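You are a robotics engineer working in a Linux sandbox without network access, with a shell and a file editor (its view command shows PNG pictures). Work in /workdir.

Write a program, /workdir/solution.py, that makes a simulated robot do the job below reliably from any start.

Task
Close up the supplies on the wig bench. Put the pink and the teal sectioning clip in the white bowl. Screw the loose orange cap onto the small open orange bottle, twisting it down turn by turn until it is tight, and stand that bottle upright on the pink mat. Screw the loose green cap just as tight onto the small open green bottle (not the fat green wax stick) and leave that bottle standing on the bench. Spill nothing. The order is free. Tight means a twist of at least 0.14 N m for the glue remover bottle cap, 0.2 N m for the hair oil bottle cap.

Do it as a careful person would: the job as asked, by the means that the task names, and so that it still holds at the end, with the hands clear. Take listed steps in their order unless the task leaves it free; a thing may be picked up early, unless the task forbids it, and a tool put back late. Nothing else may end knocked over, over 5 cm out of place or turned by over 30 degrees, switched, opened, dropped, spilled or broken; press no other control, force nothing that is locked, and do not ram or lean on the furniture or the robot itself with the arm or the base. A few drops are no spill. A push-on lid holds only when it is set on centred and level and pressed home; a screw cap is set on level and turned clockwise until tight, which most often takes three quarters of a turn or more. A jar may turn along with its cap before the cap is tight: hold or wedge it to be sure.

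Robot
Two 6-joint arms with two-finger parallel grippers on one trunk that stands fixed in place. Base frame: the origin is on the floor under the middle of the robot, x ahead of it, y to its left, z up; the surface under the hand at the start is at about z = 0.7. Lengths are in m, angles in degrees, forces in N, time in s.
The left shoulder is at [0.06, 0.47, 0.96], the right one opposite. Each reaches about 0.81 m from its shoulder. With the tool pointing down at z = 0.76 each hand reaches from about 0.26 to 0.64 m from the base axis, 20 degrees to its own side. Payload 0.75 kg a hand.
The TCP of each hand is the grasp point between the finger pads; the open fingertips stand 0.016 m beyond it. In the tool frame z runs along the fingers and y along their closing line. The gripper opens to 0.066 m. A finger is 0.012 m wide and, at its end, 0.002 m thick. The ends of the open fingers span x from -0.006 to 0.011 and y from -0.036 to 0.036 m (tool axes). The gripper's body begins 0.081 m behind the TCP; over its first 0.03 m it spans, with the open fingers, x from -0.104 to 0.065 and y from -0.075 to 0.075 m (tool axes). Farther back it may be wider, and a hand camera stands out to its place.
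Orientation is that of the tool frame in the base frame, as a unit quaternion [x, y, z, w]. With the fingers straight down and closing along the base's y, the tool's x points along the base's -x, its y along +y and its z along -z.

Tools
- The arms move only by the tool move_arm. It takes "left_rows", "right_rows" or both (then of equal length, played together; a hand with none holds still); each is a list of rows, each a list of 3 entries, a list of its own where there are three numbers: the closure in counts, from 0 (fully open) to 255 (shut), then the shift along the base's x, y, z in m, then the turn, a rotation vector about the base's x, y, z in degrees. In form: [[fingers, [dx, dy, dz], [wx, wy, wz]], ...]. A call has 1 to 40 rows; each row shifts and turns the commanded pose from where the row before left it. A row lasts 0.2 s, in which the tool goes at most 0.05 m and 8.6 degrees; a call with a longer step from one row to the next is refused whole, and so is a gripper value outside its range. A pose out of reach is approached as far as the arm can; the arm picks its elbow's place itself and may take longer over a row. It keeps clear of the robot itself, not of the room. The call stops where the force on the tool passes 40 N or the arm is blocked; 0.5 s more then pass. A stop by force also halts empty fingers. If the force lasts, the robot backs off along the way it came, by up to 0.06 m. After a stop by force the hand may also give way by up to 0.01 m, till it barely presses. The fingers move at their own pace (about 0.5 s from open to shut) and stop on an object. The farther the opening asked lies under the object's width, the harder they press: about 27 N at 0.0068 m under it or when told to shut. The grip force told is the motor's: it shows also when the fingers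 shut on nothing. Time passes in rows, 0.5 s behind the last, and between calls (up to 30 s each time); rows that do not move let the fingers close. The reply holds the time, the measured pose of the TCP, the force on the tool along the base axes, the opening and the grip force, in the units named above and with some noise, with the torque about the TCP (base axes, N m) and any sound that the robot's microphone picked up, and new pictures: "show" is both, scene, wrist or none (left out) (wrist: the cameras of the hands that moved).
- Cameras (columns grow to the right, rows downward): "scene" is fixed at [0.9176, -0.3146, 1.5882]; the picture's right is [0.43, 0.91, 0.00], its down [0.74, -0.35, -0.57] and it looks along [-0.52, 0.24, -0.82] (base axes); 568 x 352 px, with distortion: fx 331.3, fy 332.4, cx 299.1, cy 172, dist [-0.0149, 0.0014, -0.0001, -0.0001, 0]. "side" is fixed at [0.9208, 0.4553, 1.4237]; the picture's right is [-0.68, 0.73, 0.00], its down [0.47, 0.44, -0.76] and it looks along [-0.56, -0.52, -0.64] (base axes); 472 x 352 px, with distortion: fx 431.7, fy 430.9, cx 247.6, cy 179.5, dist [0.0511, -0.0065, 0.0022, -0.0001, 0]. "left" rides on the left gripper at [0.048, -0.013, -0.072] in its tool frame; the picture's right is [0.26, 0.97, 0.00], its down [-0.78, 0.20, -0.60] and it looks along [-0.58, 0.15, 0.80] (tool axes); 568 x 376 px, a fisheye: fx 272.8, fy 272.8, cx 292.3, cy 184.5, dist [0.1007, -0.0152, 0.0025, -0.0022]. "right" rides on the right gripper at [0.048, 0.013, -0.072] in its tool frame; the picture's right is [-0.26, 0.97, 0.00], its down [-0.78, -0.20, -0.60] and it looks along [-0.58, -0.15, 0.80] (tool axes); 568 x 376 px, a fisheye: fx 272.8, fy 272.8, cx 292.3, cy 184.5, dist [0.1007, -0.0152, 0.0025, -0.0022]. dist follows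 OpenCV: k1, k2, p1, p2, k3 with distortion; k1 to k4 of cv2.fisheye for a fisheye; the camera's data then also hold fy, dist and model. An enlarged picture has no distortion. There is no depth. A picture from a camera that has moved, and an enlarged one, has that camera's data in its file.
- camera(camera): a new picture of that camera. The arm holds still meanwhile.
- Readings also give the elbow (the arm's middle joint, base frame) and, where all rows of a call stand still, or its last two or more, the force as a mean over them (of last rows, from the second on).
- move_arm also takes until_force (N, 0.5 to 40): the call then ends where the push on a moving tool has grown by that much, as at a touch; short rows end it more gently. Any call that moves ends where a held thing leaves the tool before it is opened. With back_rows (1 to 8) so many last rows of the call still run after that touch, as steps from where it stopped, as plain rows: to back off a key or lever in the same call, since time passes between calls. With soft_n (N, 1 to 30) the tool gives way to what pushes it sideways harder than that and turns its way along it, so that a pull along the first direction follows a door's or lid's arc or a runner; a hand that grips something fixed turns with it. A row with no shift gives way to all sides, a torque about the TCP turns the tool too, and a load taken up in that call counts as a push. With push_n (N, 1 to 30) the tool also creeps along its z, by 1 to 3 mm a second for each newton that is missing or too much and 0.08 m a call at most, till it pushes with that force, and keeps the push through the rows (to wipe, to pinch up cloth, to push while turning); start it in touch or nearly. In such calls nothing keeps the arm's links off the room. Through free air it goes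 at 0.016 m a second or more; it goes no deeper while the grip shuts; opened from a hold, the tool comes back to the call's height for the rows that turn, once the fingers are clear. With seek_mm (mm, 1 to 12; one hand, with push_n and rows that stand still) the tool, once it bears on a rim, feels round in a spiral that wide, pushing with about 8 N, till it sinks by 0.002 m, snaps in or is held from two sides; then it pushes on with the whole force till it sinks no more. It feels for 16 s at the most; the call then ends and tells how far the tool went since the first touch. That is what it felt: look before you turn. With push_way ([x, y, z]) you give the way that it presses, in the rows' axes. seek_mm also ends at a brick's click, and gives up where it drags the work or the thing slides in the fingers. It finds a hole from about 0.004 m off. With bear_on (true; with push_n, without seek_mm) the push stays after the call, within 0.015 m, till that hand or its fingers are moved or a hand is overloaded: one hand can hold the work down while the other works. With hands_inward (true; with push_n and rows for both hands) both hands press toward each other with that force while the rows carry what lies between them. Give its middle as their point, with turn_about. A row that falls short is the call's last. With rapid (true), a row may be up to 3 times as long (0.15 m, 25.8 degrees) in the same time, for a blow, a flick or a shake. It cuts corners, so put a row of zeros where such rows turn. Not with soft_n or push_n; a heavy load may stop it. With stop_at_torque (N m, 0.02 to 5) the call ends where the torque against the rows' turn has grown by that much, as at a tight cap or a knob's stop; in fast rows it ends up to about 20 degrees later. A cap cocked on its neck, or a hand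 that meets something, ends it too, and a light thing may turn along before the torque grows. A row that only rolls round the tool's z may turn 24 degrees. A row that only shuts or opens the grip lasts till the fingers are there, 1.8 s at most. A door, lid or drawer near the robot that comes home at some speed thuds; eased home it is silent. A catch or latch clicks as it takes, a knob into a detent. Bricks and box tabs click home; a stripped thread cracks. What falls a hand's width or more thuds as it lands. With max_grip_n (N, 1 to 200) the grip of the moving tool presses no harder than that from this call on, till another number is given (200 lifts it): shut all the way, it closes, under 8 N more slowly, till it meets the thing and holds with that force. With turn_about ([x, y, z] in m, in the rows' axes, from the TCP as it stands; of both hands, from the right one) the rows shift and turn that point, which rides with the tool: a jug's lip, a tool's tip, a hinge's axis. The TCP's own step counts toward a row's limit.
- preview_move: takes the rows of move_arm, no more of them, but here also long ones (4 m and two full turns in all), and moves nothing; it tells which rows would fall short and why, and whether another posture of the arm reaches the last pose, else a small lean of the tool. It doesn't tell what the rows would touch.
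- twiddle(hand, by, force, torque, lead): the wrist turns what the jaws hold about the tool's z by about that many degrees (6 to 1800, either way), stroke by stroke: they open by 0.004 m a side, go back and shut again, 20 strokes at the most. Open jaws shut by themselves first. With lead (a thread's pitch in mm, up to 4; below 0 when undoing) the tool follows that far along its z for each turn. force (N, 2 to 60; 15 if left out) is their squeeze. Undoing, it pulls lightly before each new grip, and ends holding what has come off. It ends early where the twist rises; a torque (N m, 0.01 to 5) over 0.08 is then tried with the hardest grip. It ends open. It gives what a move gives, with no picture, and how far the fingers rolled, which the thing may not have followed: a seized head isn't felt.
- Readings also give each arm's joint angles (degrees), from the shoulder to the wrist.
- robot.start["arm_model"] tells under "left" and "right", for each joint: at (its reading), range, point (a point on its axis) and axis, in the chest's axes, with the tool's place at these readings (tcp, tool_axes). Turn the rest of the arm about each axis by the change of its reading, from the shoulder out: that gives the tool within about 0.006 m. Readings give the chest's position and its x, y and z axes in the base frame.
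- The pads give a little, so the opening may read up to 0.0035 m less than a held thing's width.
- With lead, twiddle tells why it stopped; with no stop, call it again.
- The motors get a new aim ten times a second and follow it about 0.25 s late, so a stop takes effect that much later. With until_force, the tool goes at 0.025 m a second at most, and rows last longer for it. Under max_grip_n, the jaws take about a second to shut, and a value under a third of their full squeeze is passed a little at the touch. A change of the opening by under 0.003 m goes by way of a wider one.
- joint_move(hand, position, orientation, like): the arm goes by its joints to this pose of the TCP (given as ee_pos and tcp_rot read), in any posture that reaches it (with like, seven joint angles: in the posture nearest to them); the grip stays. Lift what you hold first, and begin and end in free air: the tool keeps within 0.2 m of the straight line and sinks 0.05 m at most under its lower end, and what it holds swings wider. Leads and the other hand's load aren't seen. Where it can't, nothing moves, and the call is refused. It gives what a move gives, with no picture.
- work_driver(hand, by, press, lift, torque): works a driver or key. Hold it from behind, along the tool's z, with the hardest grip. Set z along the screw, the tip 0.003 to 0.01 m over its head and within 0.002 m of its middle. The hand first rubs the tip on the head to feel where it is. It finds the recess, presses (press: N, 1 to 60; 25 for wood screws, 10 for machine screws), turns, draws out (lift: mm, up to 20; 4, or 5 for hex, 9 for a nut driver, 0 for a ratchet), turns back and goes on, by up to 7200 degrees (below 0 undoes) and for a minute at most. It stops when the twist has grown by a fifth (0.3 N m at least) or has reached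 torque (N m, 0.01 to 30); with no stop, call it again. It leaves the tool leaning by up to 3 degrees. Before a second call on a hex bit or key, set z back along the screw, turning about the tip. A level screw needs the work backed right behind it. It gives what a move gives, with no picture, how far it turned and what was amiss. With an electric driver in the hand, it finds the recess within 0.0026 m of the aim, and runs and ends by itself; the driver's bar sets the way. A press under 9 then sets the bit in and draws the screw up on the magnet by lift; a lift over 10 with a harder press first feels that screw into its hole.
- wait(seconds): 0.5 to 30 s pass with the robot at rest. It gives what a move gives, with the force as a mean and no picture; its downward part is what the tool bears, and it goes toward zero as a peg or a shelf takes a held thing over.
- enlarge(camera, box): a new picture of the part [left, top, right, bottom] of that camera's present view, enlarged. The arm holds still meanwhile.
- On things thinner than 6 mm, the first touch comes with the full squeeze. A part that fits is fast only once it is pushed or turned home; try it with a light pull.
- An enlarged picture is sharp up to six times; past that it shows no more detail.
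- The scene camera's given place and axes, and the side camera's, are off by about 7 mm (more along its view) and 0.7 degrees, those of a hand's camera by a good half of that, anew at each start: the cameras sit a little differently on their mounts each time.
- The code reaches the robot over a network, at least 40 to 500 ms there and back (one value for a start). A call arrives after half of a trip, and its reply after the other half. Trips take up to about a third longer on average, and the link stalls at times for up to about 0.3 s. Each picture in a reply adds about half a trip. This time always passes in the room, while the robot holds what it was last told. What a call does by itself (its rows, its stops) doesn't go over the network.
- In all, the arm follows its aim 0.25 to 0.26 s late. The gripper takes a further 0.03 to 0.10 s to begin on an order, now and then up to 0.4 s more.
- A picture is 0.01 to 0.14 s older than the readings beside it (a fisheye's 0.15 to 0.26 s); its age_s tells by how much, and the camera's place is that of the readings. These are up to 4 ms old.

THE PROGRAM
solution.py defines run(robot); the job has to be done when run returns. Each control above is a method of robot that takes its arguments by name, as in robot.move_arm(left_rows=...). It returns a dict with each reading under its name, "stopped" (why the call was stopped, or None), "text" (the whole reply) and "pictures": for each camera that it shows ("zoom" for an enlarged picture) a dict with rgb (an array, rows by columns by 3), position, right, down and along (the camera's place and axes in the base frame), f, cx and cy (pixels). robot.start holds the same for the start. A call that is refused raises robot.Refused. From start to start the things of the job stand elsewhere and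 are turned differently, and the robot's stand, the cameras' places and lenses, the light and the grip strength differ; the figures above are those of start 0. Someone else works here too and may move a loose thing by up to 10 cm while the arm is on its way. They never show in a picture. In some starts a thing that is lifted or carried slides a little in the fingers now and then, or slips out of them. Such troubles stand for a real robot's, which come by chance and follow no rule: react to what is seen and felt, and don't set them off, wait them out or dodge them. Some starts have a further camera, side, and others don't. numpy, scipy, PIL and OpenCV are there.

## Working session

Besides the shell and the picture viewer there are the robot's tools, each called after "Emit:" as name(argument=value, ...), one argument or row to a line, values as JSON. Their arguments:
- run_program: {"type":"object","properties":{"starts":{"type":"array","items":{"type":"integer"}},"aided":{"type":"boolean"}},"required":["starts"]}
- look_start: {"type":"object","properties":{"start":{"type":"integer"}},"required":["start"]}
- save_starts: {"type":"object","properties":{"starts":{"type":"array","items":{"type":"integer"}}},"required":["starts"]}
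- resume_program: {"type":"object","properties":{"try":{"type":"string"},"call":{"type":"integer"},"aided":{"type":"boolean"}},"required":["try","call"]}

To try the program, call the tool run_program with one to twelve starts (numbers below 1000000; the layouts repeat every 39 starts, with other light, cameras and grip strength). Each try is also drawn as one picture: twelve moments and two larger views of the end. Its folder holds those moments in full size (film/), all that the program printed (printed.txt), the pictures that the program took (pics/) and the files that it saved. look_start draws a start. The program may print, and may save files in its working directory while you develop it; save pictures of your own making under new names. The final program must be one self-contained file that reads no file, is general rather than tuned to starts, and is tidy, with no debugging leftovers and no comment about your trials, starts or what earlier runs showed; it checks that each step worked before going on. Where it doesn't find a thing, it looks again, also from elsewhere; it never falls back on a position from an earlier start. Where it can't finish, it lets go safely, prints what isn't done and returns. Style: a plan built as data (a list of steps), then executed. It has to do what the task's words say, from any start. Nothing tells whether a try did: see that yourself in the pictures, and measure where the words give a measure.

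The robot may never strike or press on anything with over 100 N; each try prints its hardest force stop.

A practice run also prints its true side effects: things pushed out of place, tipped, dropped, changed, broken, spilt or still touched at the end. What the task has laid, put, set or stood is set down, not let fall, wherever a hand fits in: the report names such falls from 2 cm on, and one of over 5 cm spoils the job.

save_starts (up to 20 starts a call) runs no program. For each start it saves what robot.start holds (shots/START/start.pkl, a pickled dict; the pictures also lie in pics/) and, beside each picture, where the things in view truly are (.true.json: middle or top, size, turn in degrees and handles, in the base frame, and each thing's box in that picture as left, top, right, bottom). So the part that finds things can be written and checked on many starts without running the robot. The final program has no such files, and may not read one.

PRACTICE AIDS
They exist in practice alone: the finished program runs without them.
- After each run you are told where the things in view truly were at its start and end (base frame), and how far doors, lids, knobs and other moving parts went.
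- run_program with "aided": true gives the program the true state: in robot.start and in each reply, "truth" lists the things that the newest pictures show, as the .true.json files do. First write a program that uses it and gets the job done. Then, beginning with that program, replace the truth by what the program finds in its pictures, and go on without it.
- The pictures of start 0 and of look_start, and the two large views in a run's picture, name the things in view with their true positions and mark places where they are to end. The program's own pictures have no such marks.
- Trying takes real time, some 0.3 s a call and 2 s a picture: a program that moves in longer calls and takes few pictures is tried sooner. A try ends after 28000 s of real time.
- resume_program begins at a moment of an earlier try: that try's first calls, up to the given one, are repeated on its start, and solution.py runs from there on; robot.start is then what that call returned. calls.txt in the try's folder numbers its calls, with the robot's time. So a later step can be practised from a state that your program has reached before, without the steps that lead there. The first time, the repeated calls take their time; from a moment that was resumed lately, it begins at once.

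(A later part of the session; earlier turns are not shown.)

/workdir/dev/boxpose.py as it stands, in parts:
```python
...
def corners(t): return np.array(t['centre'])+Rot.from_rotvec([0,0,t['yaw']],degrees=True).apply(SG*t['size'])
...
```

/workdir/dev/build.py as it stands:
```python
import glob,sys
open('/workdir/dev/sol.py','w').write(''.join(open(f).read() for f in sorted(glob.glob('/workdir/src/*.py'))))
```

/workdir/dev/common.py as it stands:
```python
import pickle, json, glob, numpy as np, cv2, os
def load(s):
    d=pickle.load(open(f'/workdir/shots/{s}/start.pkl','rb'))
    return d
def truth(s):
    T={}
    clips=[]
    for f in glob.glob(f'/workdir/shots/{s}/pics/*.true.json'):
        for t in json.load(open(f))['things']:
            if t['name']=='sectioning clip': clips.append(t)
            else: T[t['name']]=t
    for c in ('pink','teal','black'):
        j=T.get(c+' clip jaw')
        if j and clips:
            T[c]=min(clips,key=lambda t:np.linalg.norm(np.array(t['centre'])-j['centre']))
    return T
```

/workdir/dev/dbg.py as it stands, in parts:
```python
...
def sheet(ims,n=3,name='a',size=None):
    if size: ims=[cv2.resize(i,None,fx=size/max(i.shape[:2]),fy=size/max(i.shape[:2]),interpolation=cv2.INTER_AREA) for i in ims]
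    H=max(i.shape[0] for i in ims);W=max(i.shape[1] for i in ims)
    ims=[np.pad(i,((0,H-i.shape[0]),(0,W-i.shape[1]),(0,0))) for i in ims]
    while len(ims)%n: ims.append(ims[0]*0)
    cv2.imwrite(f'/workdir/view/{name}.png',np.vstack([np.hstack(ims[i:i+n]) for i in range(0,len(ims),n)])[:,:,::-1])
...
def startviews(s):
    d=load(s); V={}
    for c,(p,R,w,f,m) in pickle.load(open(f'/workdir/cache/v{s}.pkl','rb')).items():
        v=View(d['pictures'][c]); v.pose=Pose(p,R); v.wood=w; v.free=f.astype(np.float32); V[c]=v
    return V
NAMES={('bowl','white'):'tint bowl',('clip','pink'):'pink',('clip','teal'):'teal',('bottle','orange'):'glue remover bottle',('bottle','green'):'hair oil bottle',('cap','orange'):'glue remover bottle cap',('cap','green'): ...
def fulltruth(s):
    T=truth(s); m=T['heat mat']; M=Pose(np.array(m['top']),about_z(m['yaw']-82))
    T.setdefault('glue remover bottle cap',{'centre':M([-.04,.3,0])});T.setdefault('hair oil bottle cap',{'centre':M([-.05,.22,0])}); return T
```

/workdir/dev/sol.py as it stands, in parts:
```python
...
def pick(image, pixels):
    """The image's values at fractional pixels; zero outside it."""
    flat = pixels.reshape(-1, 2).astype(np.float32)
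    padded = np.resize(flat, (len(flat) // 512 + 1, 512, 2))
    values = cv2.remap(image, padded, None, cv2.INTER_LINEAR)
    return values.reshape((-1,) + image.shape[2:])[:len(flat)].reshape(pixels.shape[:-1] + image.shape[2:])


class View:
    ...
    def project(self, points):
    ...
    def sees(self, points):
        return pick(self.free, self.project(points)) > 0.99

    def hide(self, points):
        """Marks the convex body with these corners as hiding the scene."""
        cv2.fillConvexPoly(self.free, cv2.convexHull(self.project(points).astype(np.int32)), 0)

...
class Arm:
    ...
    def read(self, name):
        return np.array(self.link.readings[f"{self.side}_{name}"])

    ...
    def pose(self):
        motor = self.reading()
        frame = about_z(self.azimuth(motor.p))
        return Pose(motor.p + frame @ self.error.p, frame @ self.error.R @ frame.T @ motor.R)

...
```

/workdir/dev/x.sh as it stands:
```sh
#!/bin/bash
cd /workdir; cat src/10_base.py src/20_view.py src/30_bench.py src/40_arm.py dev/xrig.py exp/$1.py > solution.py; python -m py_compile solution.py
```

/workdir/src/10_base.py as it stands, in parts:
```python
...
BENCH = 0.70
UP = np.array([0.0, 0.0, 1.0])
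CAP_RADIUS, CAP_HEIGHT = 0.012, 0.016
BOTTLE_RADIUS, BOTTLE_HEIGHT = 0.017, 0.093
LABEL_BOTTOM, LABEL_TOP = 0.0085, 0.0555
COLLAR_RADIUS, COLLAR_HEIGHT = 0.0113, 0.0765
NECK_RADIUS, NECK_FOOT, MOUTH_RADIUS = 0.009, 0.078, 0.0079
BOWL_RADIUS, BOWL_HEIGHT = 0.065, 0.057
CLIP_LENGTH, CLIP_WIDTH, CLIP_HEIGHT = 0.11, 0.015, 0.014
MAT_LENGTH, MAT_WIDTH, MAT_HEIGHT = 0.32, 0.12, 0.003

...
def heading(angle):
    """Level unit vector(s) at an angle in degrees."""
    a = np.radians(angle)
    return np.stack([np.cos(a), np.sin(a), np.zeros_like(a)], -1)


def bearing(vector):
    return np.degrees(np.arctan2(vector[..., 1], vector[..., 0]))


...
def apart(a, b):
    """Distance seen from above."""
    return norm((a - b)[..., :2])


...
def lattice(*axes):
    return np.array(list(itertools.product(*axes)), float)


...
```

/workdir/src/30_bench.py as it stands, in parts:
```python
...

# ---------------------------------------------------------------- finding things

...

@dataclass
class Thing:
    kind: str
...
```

View /workdir/view/a.png

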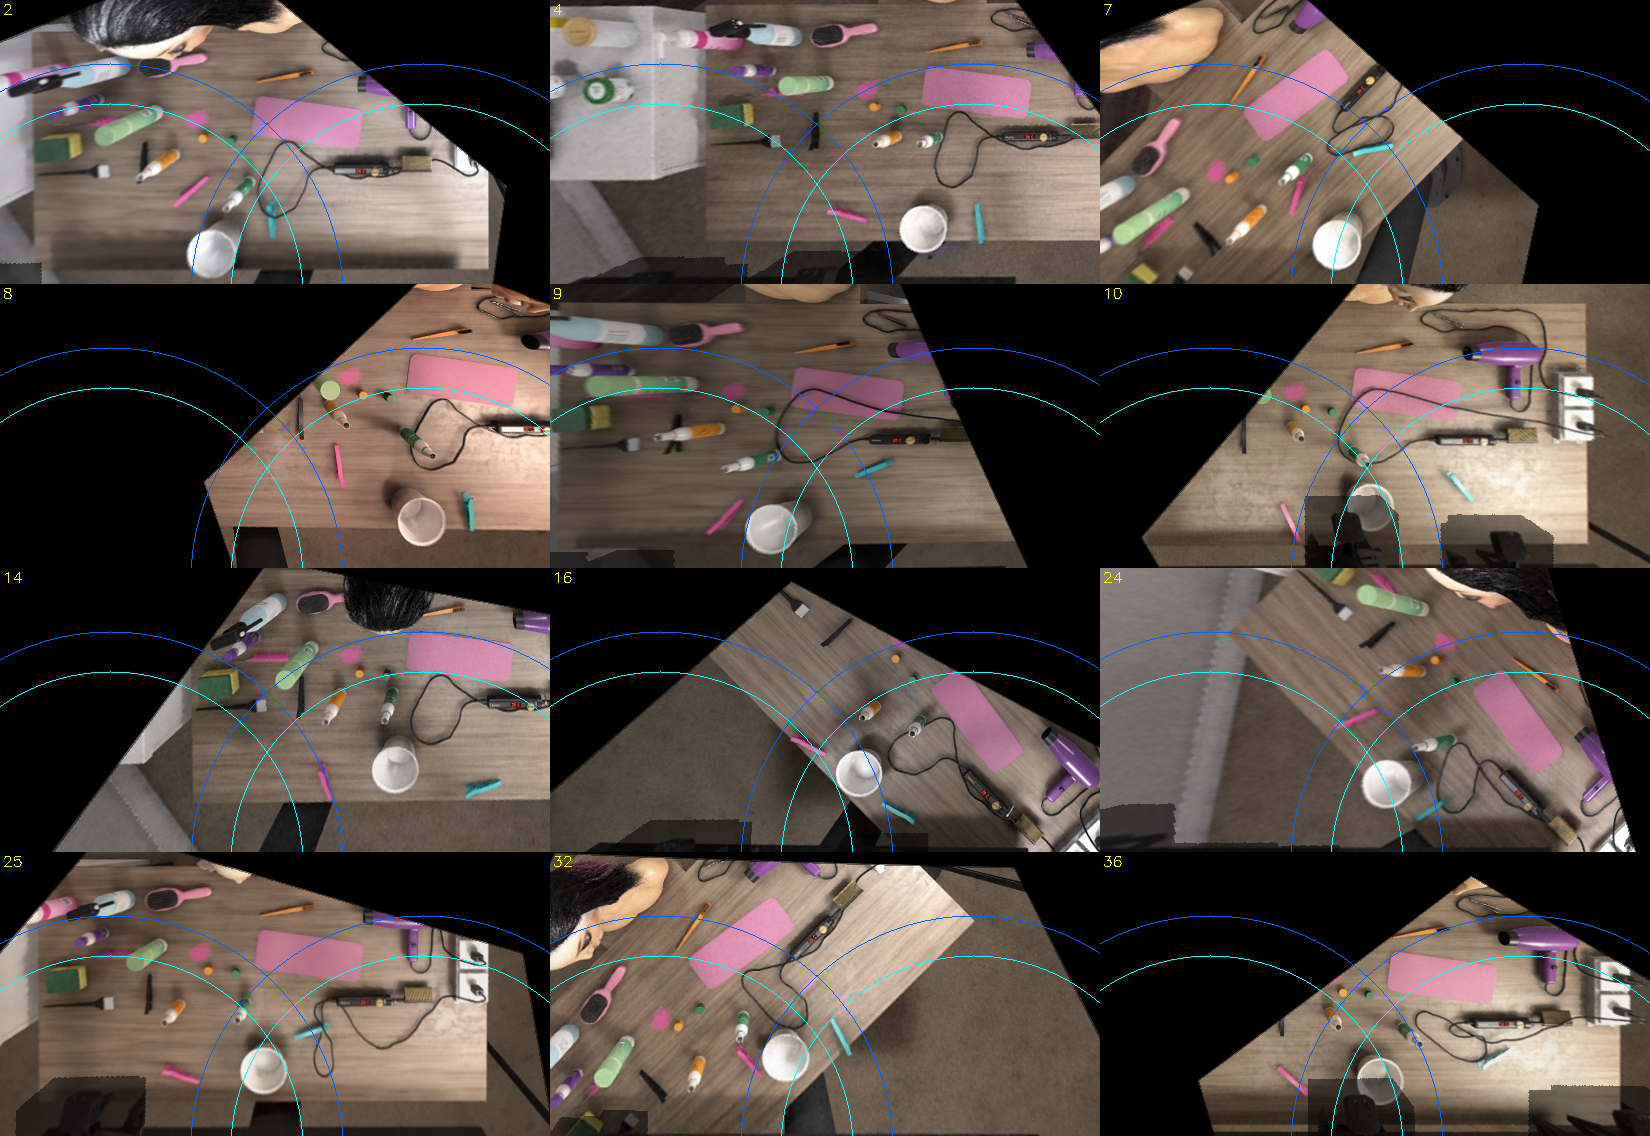

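```bash
cd /workdir && python - <<'EOF'
s=open('src/10_base.py').read()
s=s.replace("BOTTLE_RADIUS, BOTTLE_HEIGHT = 0.017, 0.093","BOTTLE_RADIUS, BOTTLE_HEIGHT = 0.0172, 0.093")
s=s.replace("0.0085, 0.0555","0.009, 0.0562").replace("0.0113, 0.0765","0.0117, 0.0767").replace("0.009, 0.078, 0.0079","0.0096, 0.0782, 0.0079")
s=s.replace("BOWL_RADIUS, BOWL_HEIGHT = 0.065, 0.057","BOWL_RADIUS, BOWL_FOOT_RADIUS, BOWL_HEIGHT = 0.065, 0.047, 0.057")
s=s.replace("CLIP_LENGTH, CLIP_WIDTH, CLIP_HEIGHT = 0.11, 0.015, 0.014","CLIP_LENGTH, CLIP_WIDTH, CLIP_HANDLE_HEIGHT, CLIP_TIP_HEIGHT = 0.11, 0.015, 0.022, 0.008")
s=s.replace("MAT_LENGTH, MAT_WIDTH, MAT_HEIGHT = 0.32, 0.12, 0.003","MAT_HEIGHT = 0.003")
s=s.replace('''@dataclass
class Pose:''','''def span(half, step):
    return np.arange(-half, half + step / 2, step)


def ring(radius, heights, angles=range(0, 360, 30)):
    return np.array([radius * heading(float(angle)) + height * UP for angle in angles for height in heights])


def filled(corners):
    """Points all through the convex body with these corners."""
    first, second = np.triu_indices(len(corners), 1)
    return np.linspace(corners[first], corners[second], 7).reshape(-1, 3)


@dataclass(eq=False)
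class Pose:''')
open('src/10_base.py','w').write(s)
s=open('src/30_bench.py').read()
s=s[:s.index("# ---------------------------------------------------------------- finding things")]
open('src/30_bench.py','w').write(s)
EOF
cat > src/35_things.py <<'EOF'
# ---------------------------------------------------------------- the things

CORNERS = {
    "cap": ring(CAP_RADIUS, (0, CAP_HEIGHT)),
    "bottle": np.r_[ring(BOTTLE_RADIUS, (0, 0.068)), ring(CAP_RADIUS, [0.097])],
    "bowl": np.r_[ring(BOWL_FOOT_RADIUS, [0]), ring(BOWL_RADIUS + 0.002, [BOWL_HEIGHT])],
    "clip": np.array([[end * CLIP_LENGTH / 2, side * CLIP_WIDTH / 2, height] for side in (-1, 1)
                      for end, top in ((-1, CLIP_HANDLE_HEIGHT), (1, CLIP_TIP_HEIGHT)) for height in (0, top)])}


def probes(kind, colour):
    """Groups of (points, colour, wanted) that tell a thing. Round things have their x toward the camera."""
    if kind == "cap":
        return [(np.r_[ring(0.007, [CAP_HEIGHT], range(0, 360, 60)), ring(0.009, [0.007], (-40, 0, 40))], colour, True),
                (ring(0.019, [0], (-40, 0, 40)), colour, False),
                (ring(0.019, [CAP_HEIGHT + 0.003], (140, 180, 220)), colour, False),
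                *[(ring(0.019, [0.008], (side * 65, side * 90, side * 115)), colour, False) for side in (-1, 1)],
                (np.r_[ring(0.026, [0], range(-90, 91, 30)), ring(0.026, [CAP_HEIGHT], range(90, 271, 30))], "wood", True)]
    if kind == "bottle":
        return [(ring(BOTTLE_RADIUS - 0.002, (0.018, 0.028, 0.038, 0.047), (-40, 0, 40)), colour, True),
                (np.r_[ring(BOTTLE_RADIUS - 0.002, [0.066], (-50, 0, 50)), ring(NECK_RADIUS, [0.087], [0])], "white", True),
                (np.r_[ring(0.025, (0.015, 0.04), (-90, 90)), ring(0.023, [0], (-45, 0, 45))], colour, False),
                (ring(0.012, (0.1, 0.11), (120, 180, 240)), colour, False)]
    if kind == "bowl":
        return [(np.r_[ring(0.056, [BOWL_HEIGHT], range(0, 360, 20)), ring(0.03, [0.04], range(0, 360, 60))], colour, True),
                (ring(0.075, [BOWL_HEIGHT], range(80, 281, 20)), colour, False),
                (ring(0.085, [0], range(-60, 61, 20)), "wood", True)]
    along = np.linspace(-0.048, 0.048, 13)
    return [(lattice(along[:7], [0], [0.009]), colour, True), (lattice(along[6:], [0], [0.009]), colour, True),
            *[(lattice(along[::2], [side * 0.024], [0.008]), colour, False) for side in (-1, 1)],
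            *[(lattice((end * 0.075, end * 0.087), [0], [0.008]), colour, False) for end in (-1, 1)],
            (lattice(along[::3], (-0.028, 0.028), [0.008]), "wood", True)]


@dataclass(eq=False)
class Thing:
    """Its pose is that of the middle of its underside; a clip's x runs from its handle to its tip."""
    kind: str
    colour: str
    pose: Pose = None

    def __str__(self):
        return f"{self.colour} {self.kind}"

    def scores(self, views, spots):
        """How well the thing would fit the views at each spot and turn: (spots, yaws, scores)."""
        masks = [{colour: view.mask(colour) for colour in {self.colour, "white", "wood"}} for view in views]
        middle = spots + {"bottle": 0.02, "bowl": 0.05}.get(self.kind, 0.009) * UP
        hints = sum(pick(mask[self.colour] * view.free, view.project(middle)) for view, mask in zip(views, masks))
        spots = spots[hints > 0.3 * np.maximum(sum(view.sees(middle) for view in views), 1)]
        yaws = np.arange(0.0, 180, 5) if self.kind == "clip" else np.zeros(1)
        spots, yaws = np.repeat(spots, len(yaws), 0), np.tile(yaws, len(spots))
        scores = np.ones(len(spots))
        for local, colour, wanted in probes(self.kind, self.colour):
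            hits, seen = 0.0, 0.0
            for view, mask in zip(views, masks):
                angles = (yaws if self.kind == "clip" else bearing(view.pose.p - spots))[:, None]
                pixels = view.project(spots[:, None] + local[:, :1] * heading(angles)
                                      + local[:, 1:2] * heading(angles + 90) + local[:, 2:] * UP)
                free, coloured = pick(view.free, pixels), pick(mask[colour], pixels)
                hits, seen = hits + free * (coloured if wanted else 1 - coloured), seen + free
            scores *= ((hits + (0.025 if wanted else 0.04)) / (seen + 0.05)).mean(1) ** (0.5 if colour == "wood" else 1)
            spots, yaws, scores = (part[scores > 0.15] for part in (spots, yaws, scores))
        return spots, yaws, scores


EOF
cat > dev/t_find.py <<'EOF'
from dbg import *
import time
P0=lattice(np.arange(.15,.8,.003),np.arange(-.75,.6,.003),[BENCH]); ims=[]
for s in map(int,sys.argv[2:]):
    T=fulltruth(s); o='%2d '%s; t1=time.time()
    for cams in (('scene','left','right'),('left',),('right',)):
      V=startviews(s); VV=[V[c] for c in cams]
      for k,n in NAMES.items():
        c=np.array(T[n]['centre'])
        th=Thing(*k); sp,y,sc=th.scores(VV,P0); near=apart(sp,c)<.04; far=apart(sp,c)>.07
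        a,b=sc[near].max(initial=0),sc[far].max(initial=0); vis=any(v.sees(c+lattice(*[(-.025,.025)]*3)).all() for v in VV)
        bad=vis and (b>a*.8 or a<.35) or (len(cams)==1 and b>.5)
        o+=' %2d/%2d%s'%(a*99,b*99,'!' if bad else ' ') if len(cams)>1 or bad else ''
        if bad and len(cams)==1: o+=k[1][0]+k[0]
        if bad:
            p=sp[far][sc[far].argmax()] if b>.35 else c
            for v in VV:
                if v.sees(p[None])[0]:
                    im=cv2.resize(cv2.getRectSubPix(v.rgb,(90,90),tuple(map(float,v.project(p)))),(150,150)); cv2.putText(im,'%d %s%s %d/%d'%(s,k[1][0],k[0],a*99,b*99),(2,12),0,.4,(255,255,0),1); ims.append(im)
        if k[0]=='bottle' and a>.2:
            for v in VV: v.hide(sp[near][sc[near].argmax()]+filled(CORNERS['bottle']))
      o+=' |'
    print(o,flush=True)
sheet(ims[:50],10,sys.argv[1])
EOF
cd dev; python build.py; export OMP_NUM_THREADS=1; time (python t_find.py a $(seq 0 19) > /tmp/a.txt & sleep 1; python t_find.py b $(seq 20 39) > /tmp/b.txt; wait); cat /tmp/a.txt /tmp/b.txt; python -c "
import cv2,numpy as np; cv2.imwrite('../view/a.png',np.vstack([cv2.imread('../view/%s.png'%n) for n in 'ab']))"
```

```text
 0  95/45  91/69  95/ 0  83/ 0  81/ 0  88/32  91/25  | 18/68!pclip | 36/54!wbowl |
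 1  94/41  94/90! 94/ 0  91/ 0  92/15  86/26  92/ 0  | 89/55!pclip | |
 2  93/54  94/76! 93/ 0  87/ 0  90/15  91/32  96/20  | 39/65!pclip 23/15!obottle | 61/58!wbowl |
 3  95/45  86/38  93/ 0  93/ 0  82/ 0  84/37  91/24  | | 55/51!wbowl |
 4  96/34  95/58  92/ 0  85/ 0  91/46  79/27  92/22  | 89/89!pclip | 63/54!wbowl |
 5  93/46  86/34  93/ 0  91/ 0  73/17  88/35  95/16  | 48/68!pclip 26/ 0!obottle |  0/53!wbowl |
 6  96/51  94/54  93/ 0  92/ 0  88/ 0  87/33  91/14  | | 76/54!wbowl |
 7  89/50  94/79! 61/ 0  85/ 0  64/ 0  84/43  95/22  | 30/82!pclip  0/ 0!tclip | 61/51!wbowl |
 8  96/56  94/89! 94/ 0  66/ 0  60/17  91/31  91/24  | 30/89!pclip |  0/56!ocap |
 9  93/55  87/83! 95/34  73/ 0  87/ 0  68/59! 92/34  | | 30/57!wbowl |
10  95/68  85/48  57/ 0  49/ 0  49/17  91/33  84/ 0  | | 70/56!wbowl |
11  88/48  93/72  93/ 0  91/ 0  69/20  39/28  94/23  |  0/72!pclip | 64/55!wbowl |
12  84/53  84/86! 91/ 0  75/ 0  77/ 0  91/29  90/26  | 26/62!pclip 24/ 0!obottle | 38/57!pclip |
13  91/43  92/36  94/ 0  96/ 0  95/30  87/31  95/16  |  0/63!gbottle |  0/55!wbowl |
14  96/46  95/84! 86/ 0  92/ 0  95/39  88/21  88/23  | 58/89!pclip | |
15  78/61  64/42  81/ 0  60/ 0  60/49! 88/40  92/ 0  | 46/63!pclip |  0/56!wbowl |
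16  95/35  91/38  76/16  49/ 0  79/ 0  85/23  91/ 0  | 75/54!wbowl | 68/66!pclip |
17  96/35  89/79! 87/ 0  89/ 0  90/ 0  87/31  92/19  |  0/49!pclip | 75/55!wbowl |
18  90/47  92/75! 94/ 0  84/25  93/77! 82/28  92/17  | 89/56!pclip | |
19  96/55  94/44  91/15  77/ 0  78/ 0  87/33  93/20  | | 63/55!wbowl |
20  95/48  95/60  93/ 0  92/ 0  84/23  86/34  94/ 0  | 89/63!pclip |  0/58!wbowl |
21  95/55  79/28  94/ 0  92/ 0  92/17  55/36  91/19  | 89/68!pclip | 88/53!wbowl |
22  96/59  95/65  92/ 0  68/ 0  67/ 0  89/31  89/ 0  | 89/65!pclip | 61/65!wbowl |
23  95/56  95/91! 94/ 0  93/15  82/23  82/25  92/15  | 89/52!pclip | 63/51!wbowl |
24  93/59  93/48  88/ 0  92/ 0  85/ 0  88/39  94/ 0  | 61/56!wbowl |  0/68!pclip |
25  96/47  93/88! 94/ 0  75/ 0  72/ 0  91/41  90/27  | 19/24!obottle | |
26  96/49  95/71  92/ 0  85/ 0  78/ 0  89/36  84/20  | 89/63!pclip | 61/49!wbowl |
27  86/60  93/60  77/ 0  72/ 0  52/ 0  89/19  77/33  | 80/63!pclip | 39/57!wbowl |
28  95/50  94/35  70/ 0  86/ 0  91/67  86/30  91/16  | | 37/60!wbowl |
29  94/36  87/41  93/ 0  78/ 0  93/63  90/30  91/16  | 89/61!pclip |  0/58!wbowl  0/53!ocap |
30  85/67  95/64  95/ 0  92/ 0  83/59  86/41  94/15  | 89/62!pclip 75/58!gbottle |  0/67!wbowl |
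31  96/53  95/90! 93/ 0  80/19  67/17  90/26  83/17  | 89/66!pclip | 82/56!wbowl |
32  92/30  93/67  94/ 0  93/ 0  70/ 0  93/35  94/24  | 36/53!wbowl | 40/50!wbowl |
33  95/41  91/71  90/ 0  78/ 0  95/67  86/30  94/22  | | 39/66!wbowl |
34  96/55  94/52  94/ 0  56/ 0  64/15  89/34  87/16  | 62/52!pclip | 84/52!wbowl |
35  95/54  95/91! 92/ 0  70/ 0  79/ 0  91/39  93/31  | 50/89!pclip | 39/58!wbowl |
36  66/58  77/61  44/ 0  58/ 0  53/21  87/29  93/34  | 18/61!pclip |  0/59!wbowl |
37  96/43  95/33  93/ 0  87/ 0  94/67  88/31  92/15  | | |
38  95/49  93/86! 93/ 0  81/ 0  79/ 0  84/26  91/29  |  0/56!pclip |  0/53!wbowl |
39  95/47  79/40  94/ 0  92/ 0  87/66  86/39  91/ 0  |  0/49!pclip | 36/55!wbowl |
real	2m7.526s
user	3m47.061s
sys	0m14.820s
```

View /workdir/view/a.png

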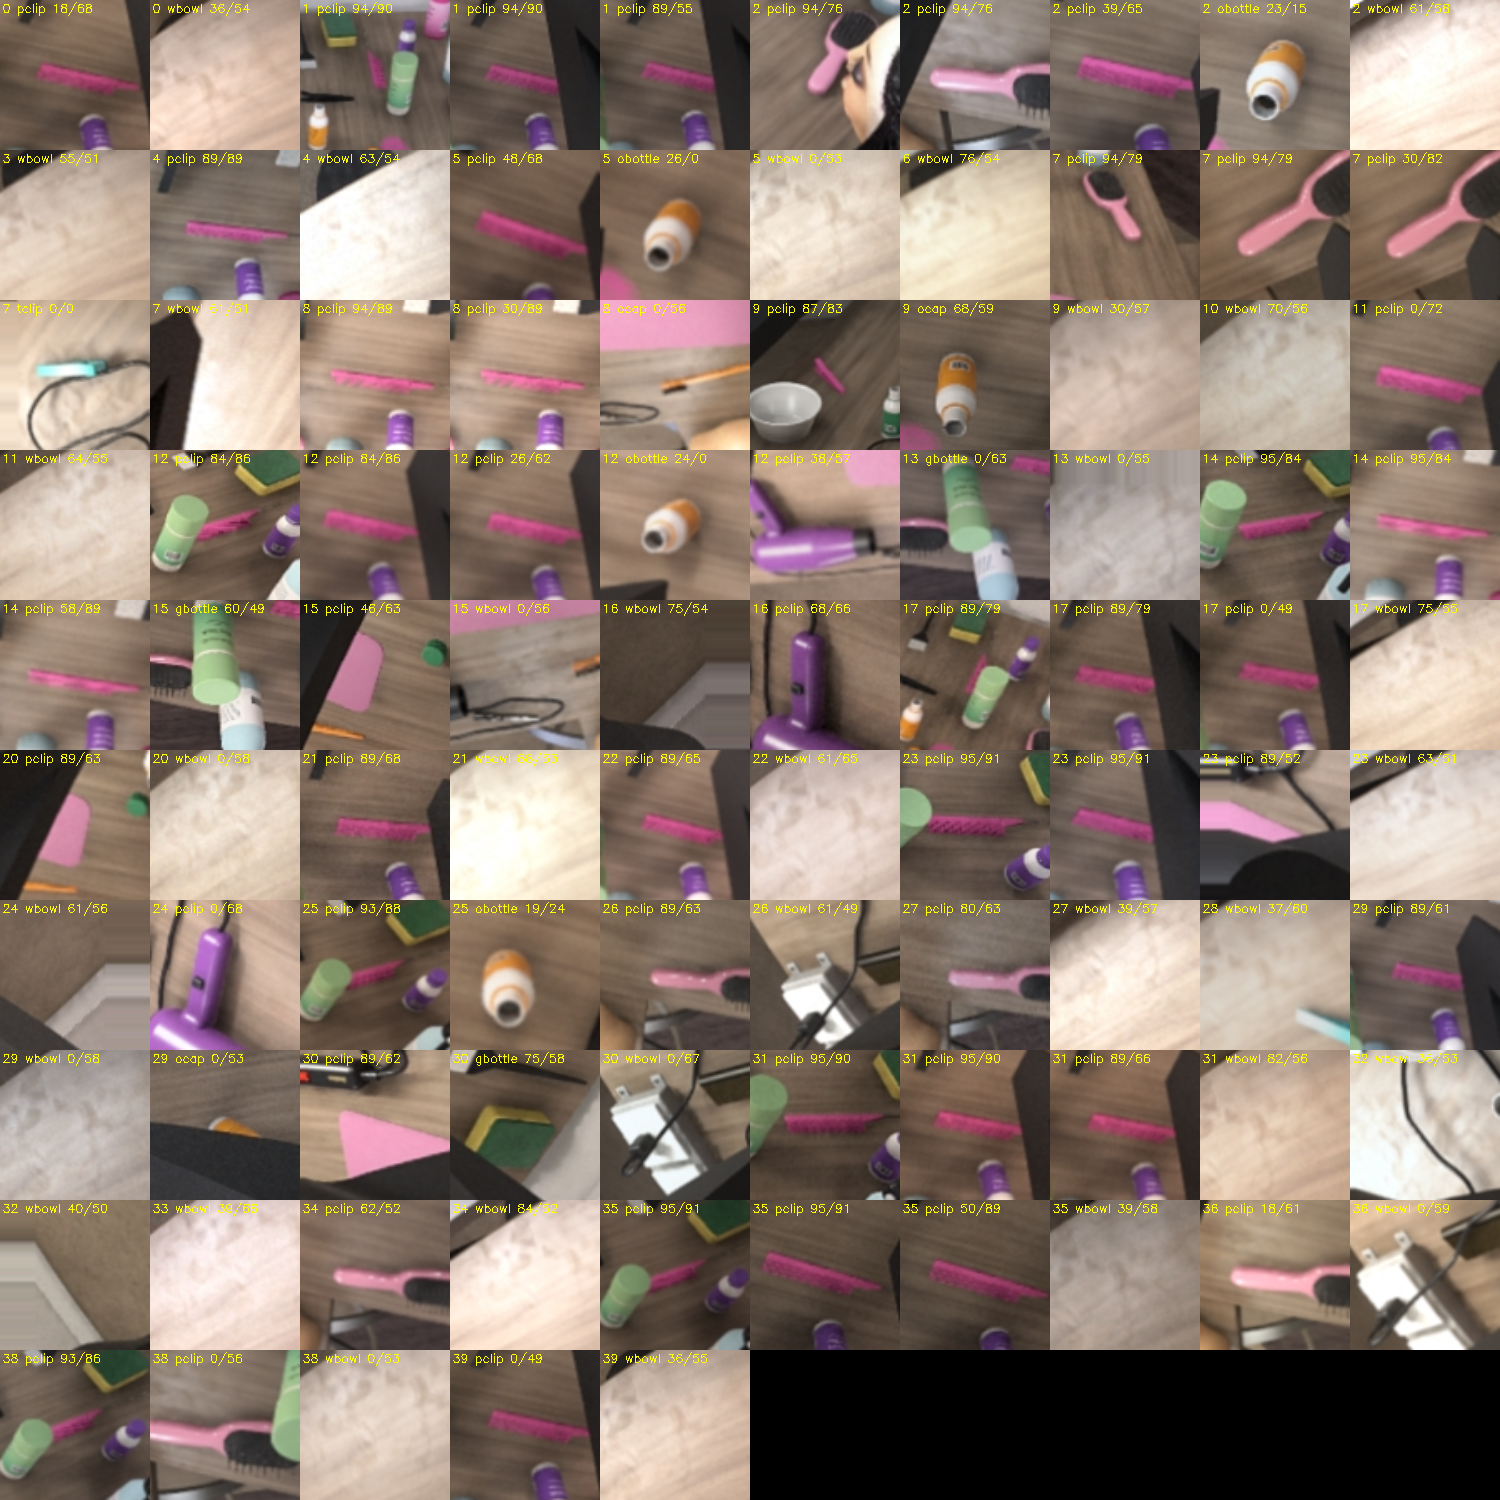

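```bash
cd /workdir && ls . src dev exp runs && wc -l src/*.py dev/*.py
```

```text
.:
__pycache__
cache
dev
exp
pics
runs
shots
solution.py
src
start0
view

dev:
boxpose.py
build.py
cam0.py
common.py
dbg.py
k.py
kin0.py
lagfit.py
lags.py
lib0.py
mkviews.py
pics.py
reg0.py
runner.py
sol.py
t_find.py
t_ortho.py
t_shape.py
t_station.py
t_z.py
x.sh
xrig.py

exp:
e1.py
e2.py
e3.py
e4.py
e5.py

runs:
003_start0
004_start0
004_start12
004_start25
005_start0
006_start0
007_start0
008_start0
009_start0
010_start0
011_start0

src:
10_base.py
20_view.py
30_bench.py
35_things.py
40_arm.py
   135 src/10_base.py
   210 src/20_view.py
   104 src/30_bench.py
    66 src/35_things.py
   187 src/40_arm.py
    24 dev/boxpose.py
     2 dev/build.py
    38 dev/cam0.py
    16 dev/common.py
    38 dev/dbg.py
    84 dev/k.py
    49 dev/kin0.py
    33 dev/lagfit.py
    12 dev/lags.py
    35 dev/lib0.py
    16 dev/mkviews.py
     7 dev/pics.py
    83 dev/reg0.py
     4 dev/runner.py
   702 dev/sol.py
    24 dev/t_find.py
     8 dev/t_ortho.py
    26 dev/t_shape.py
    28 dev/t_station.py
     7 dev/t_z.py
    98 dev/xrig.py
  2036 total
```

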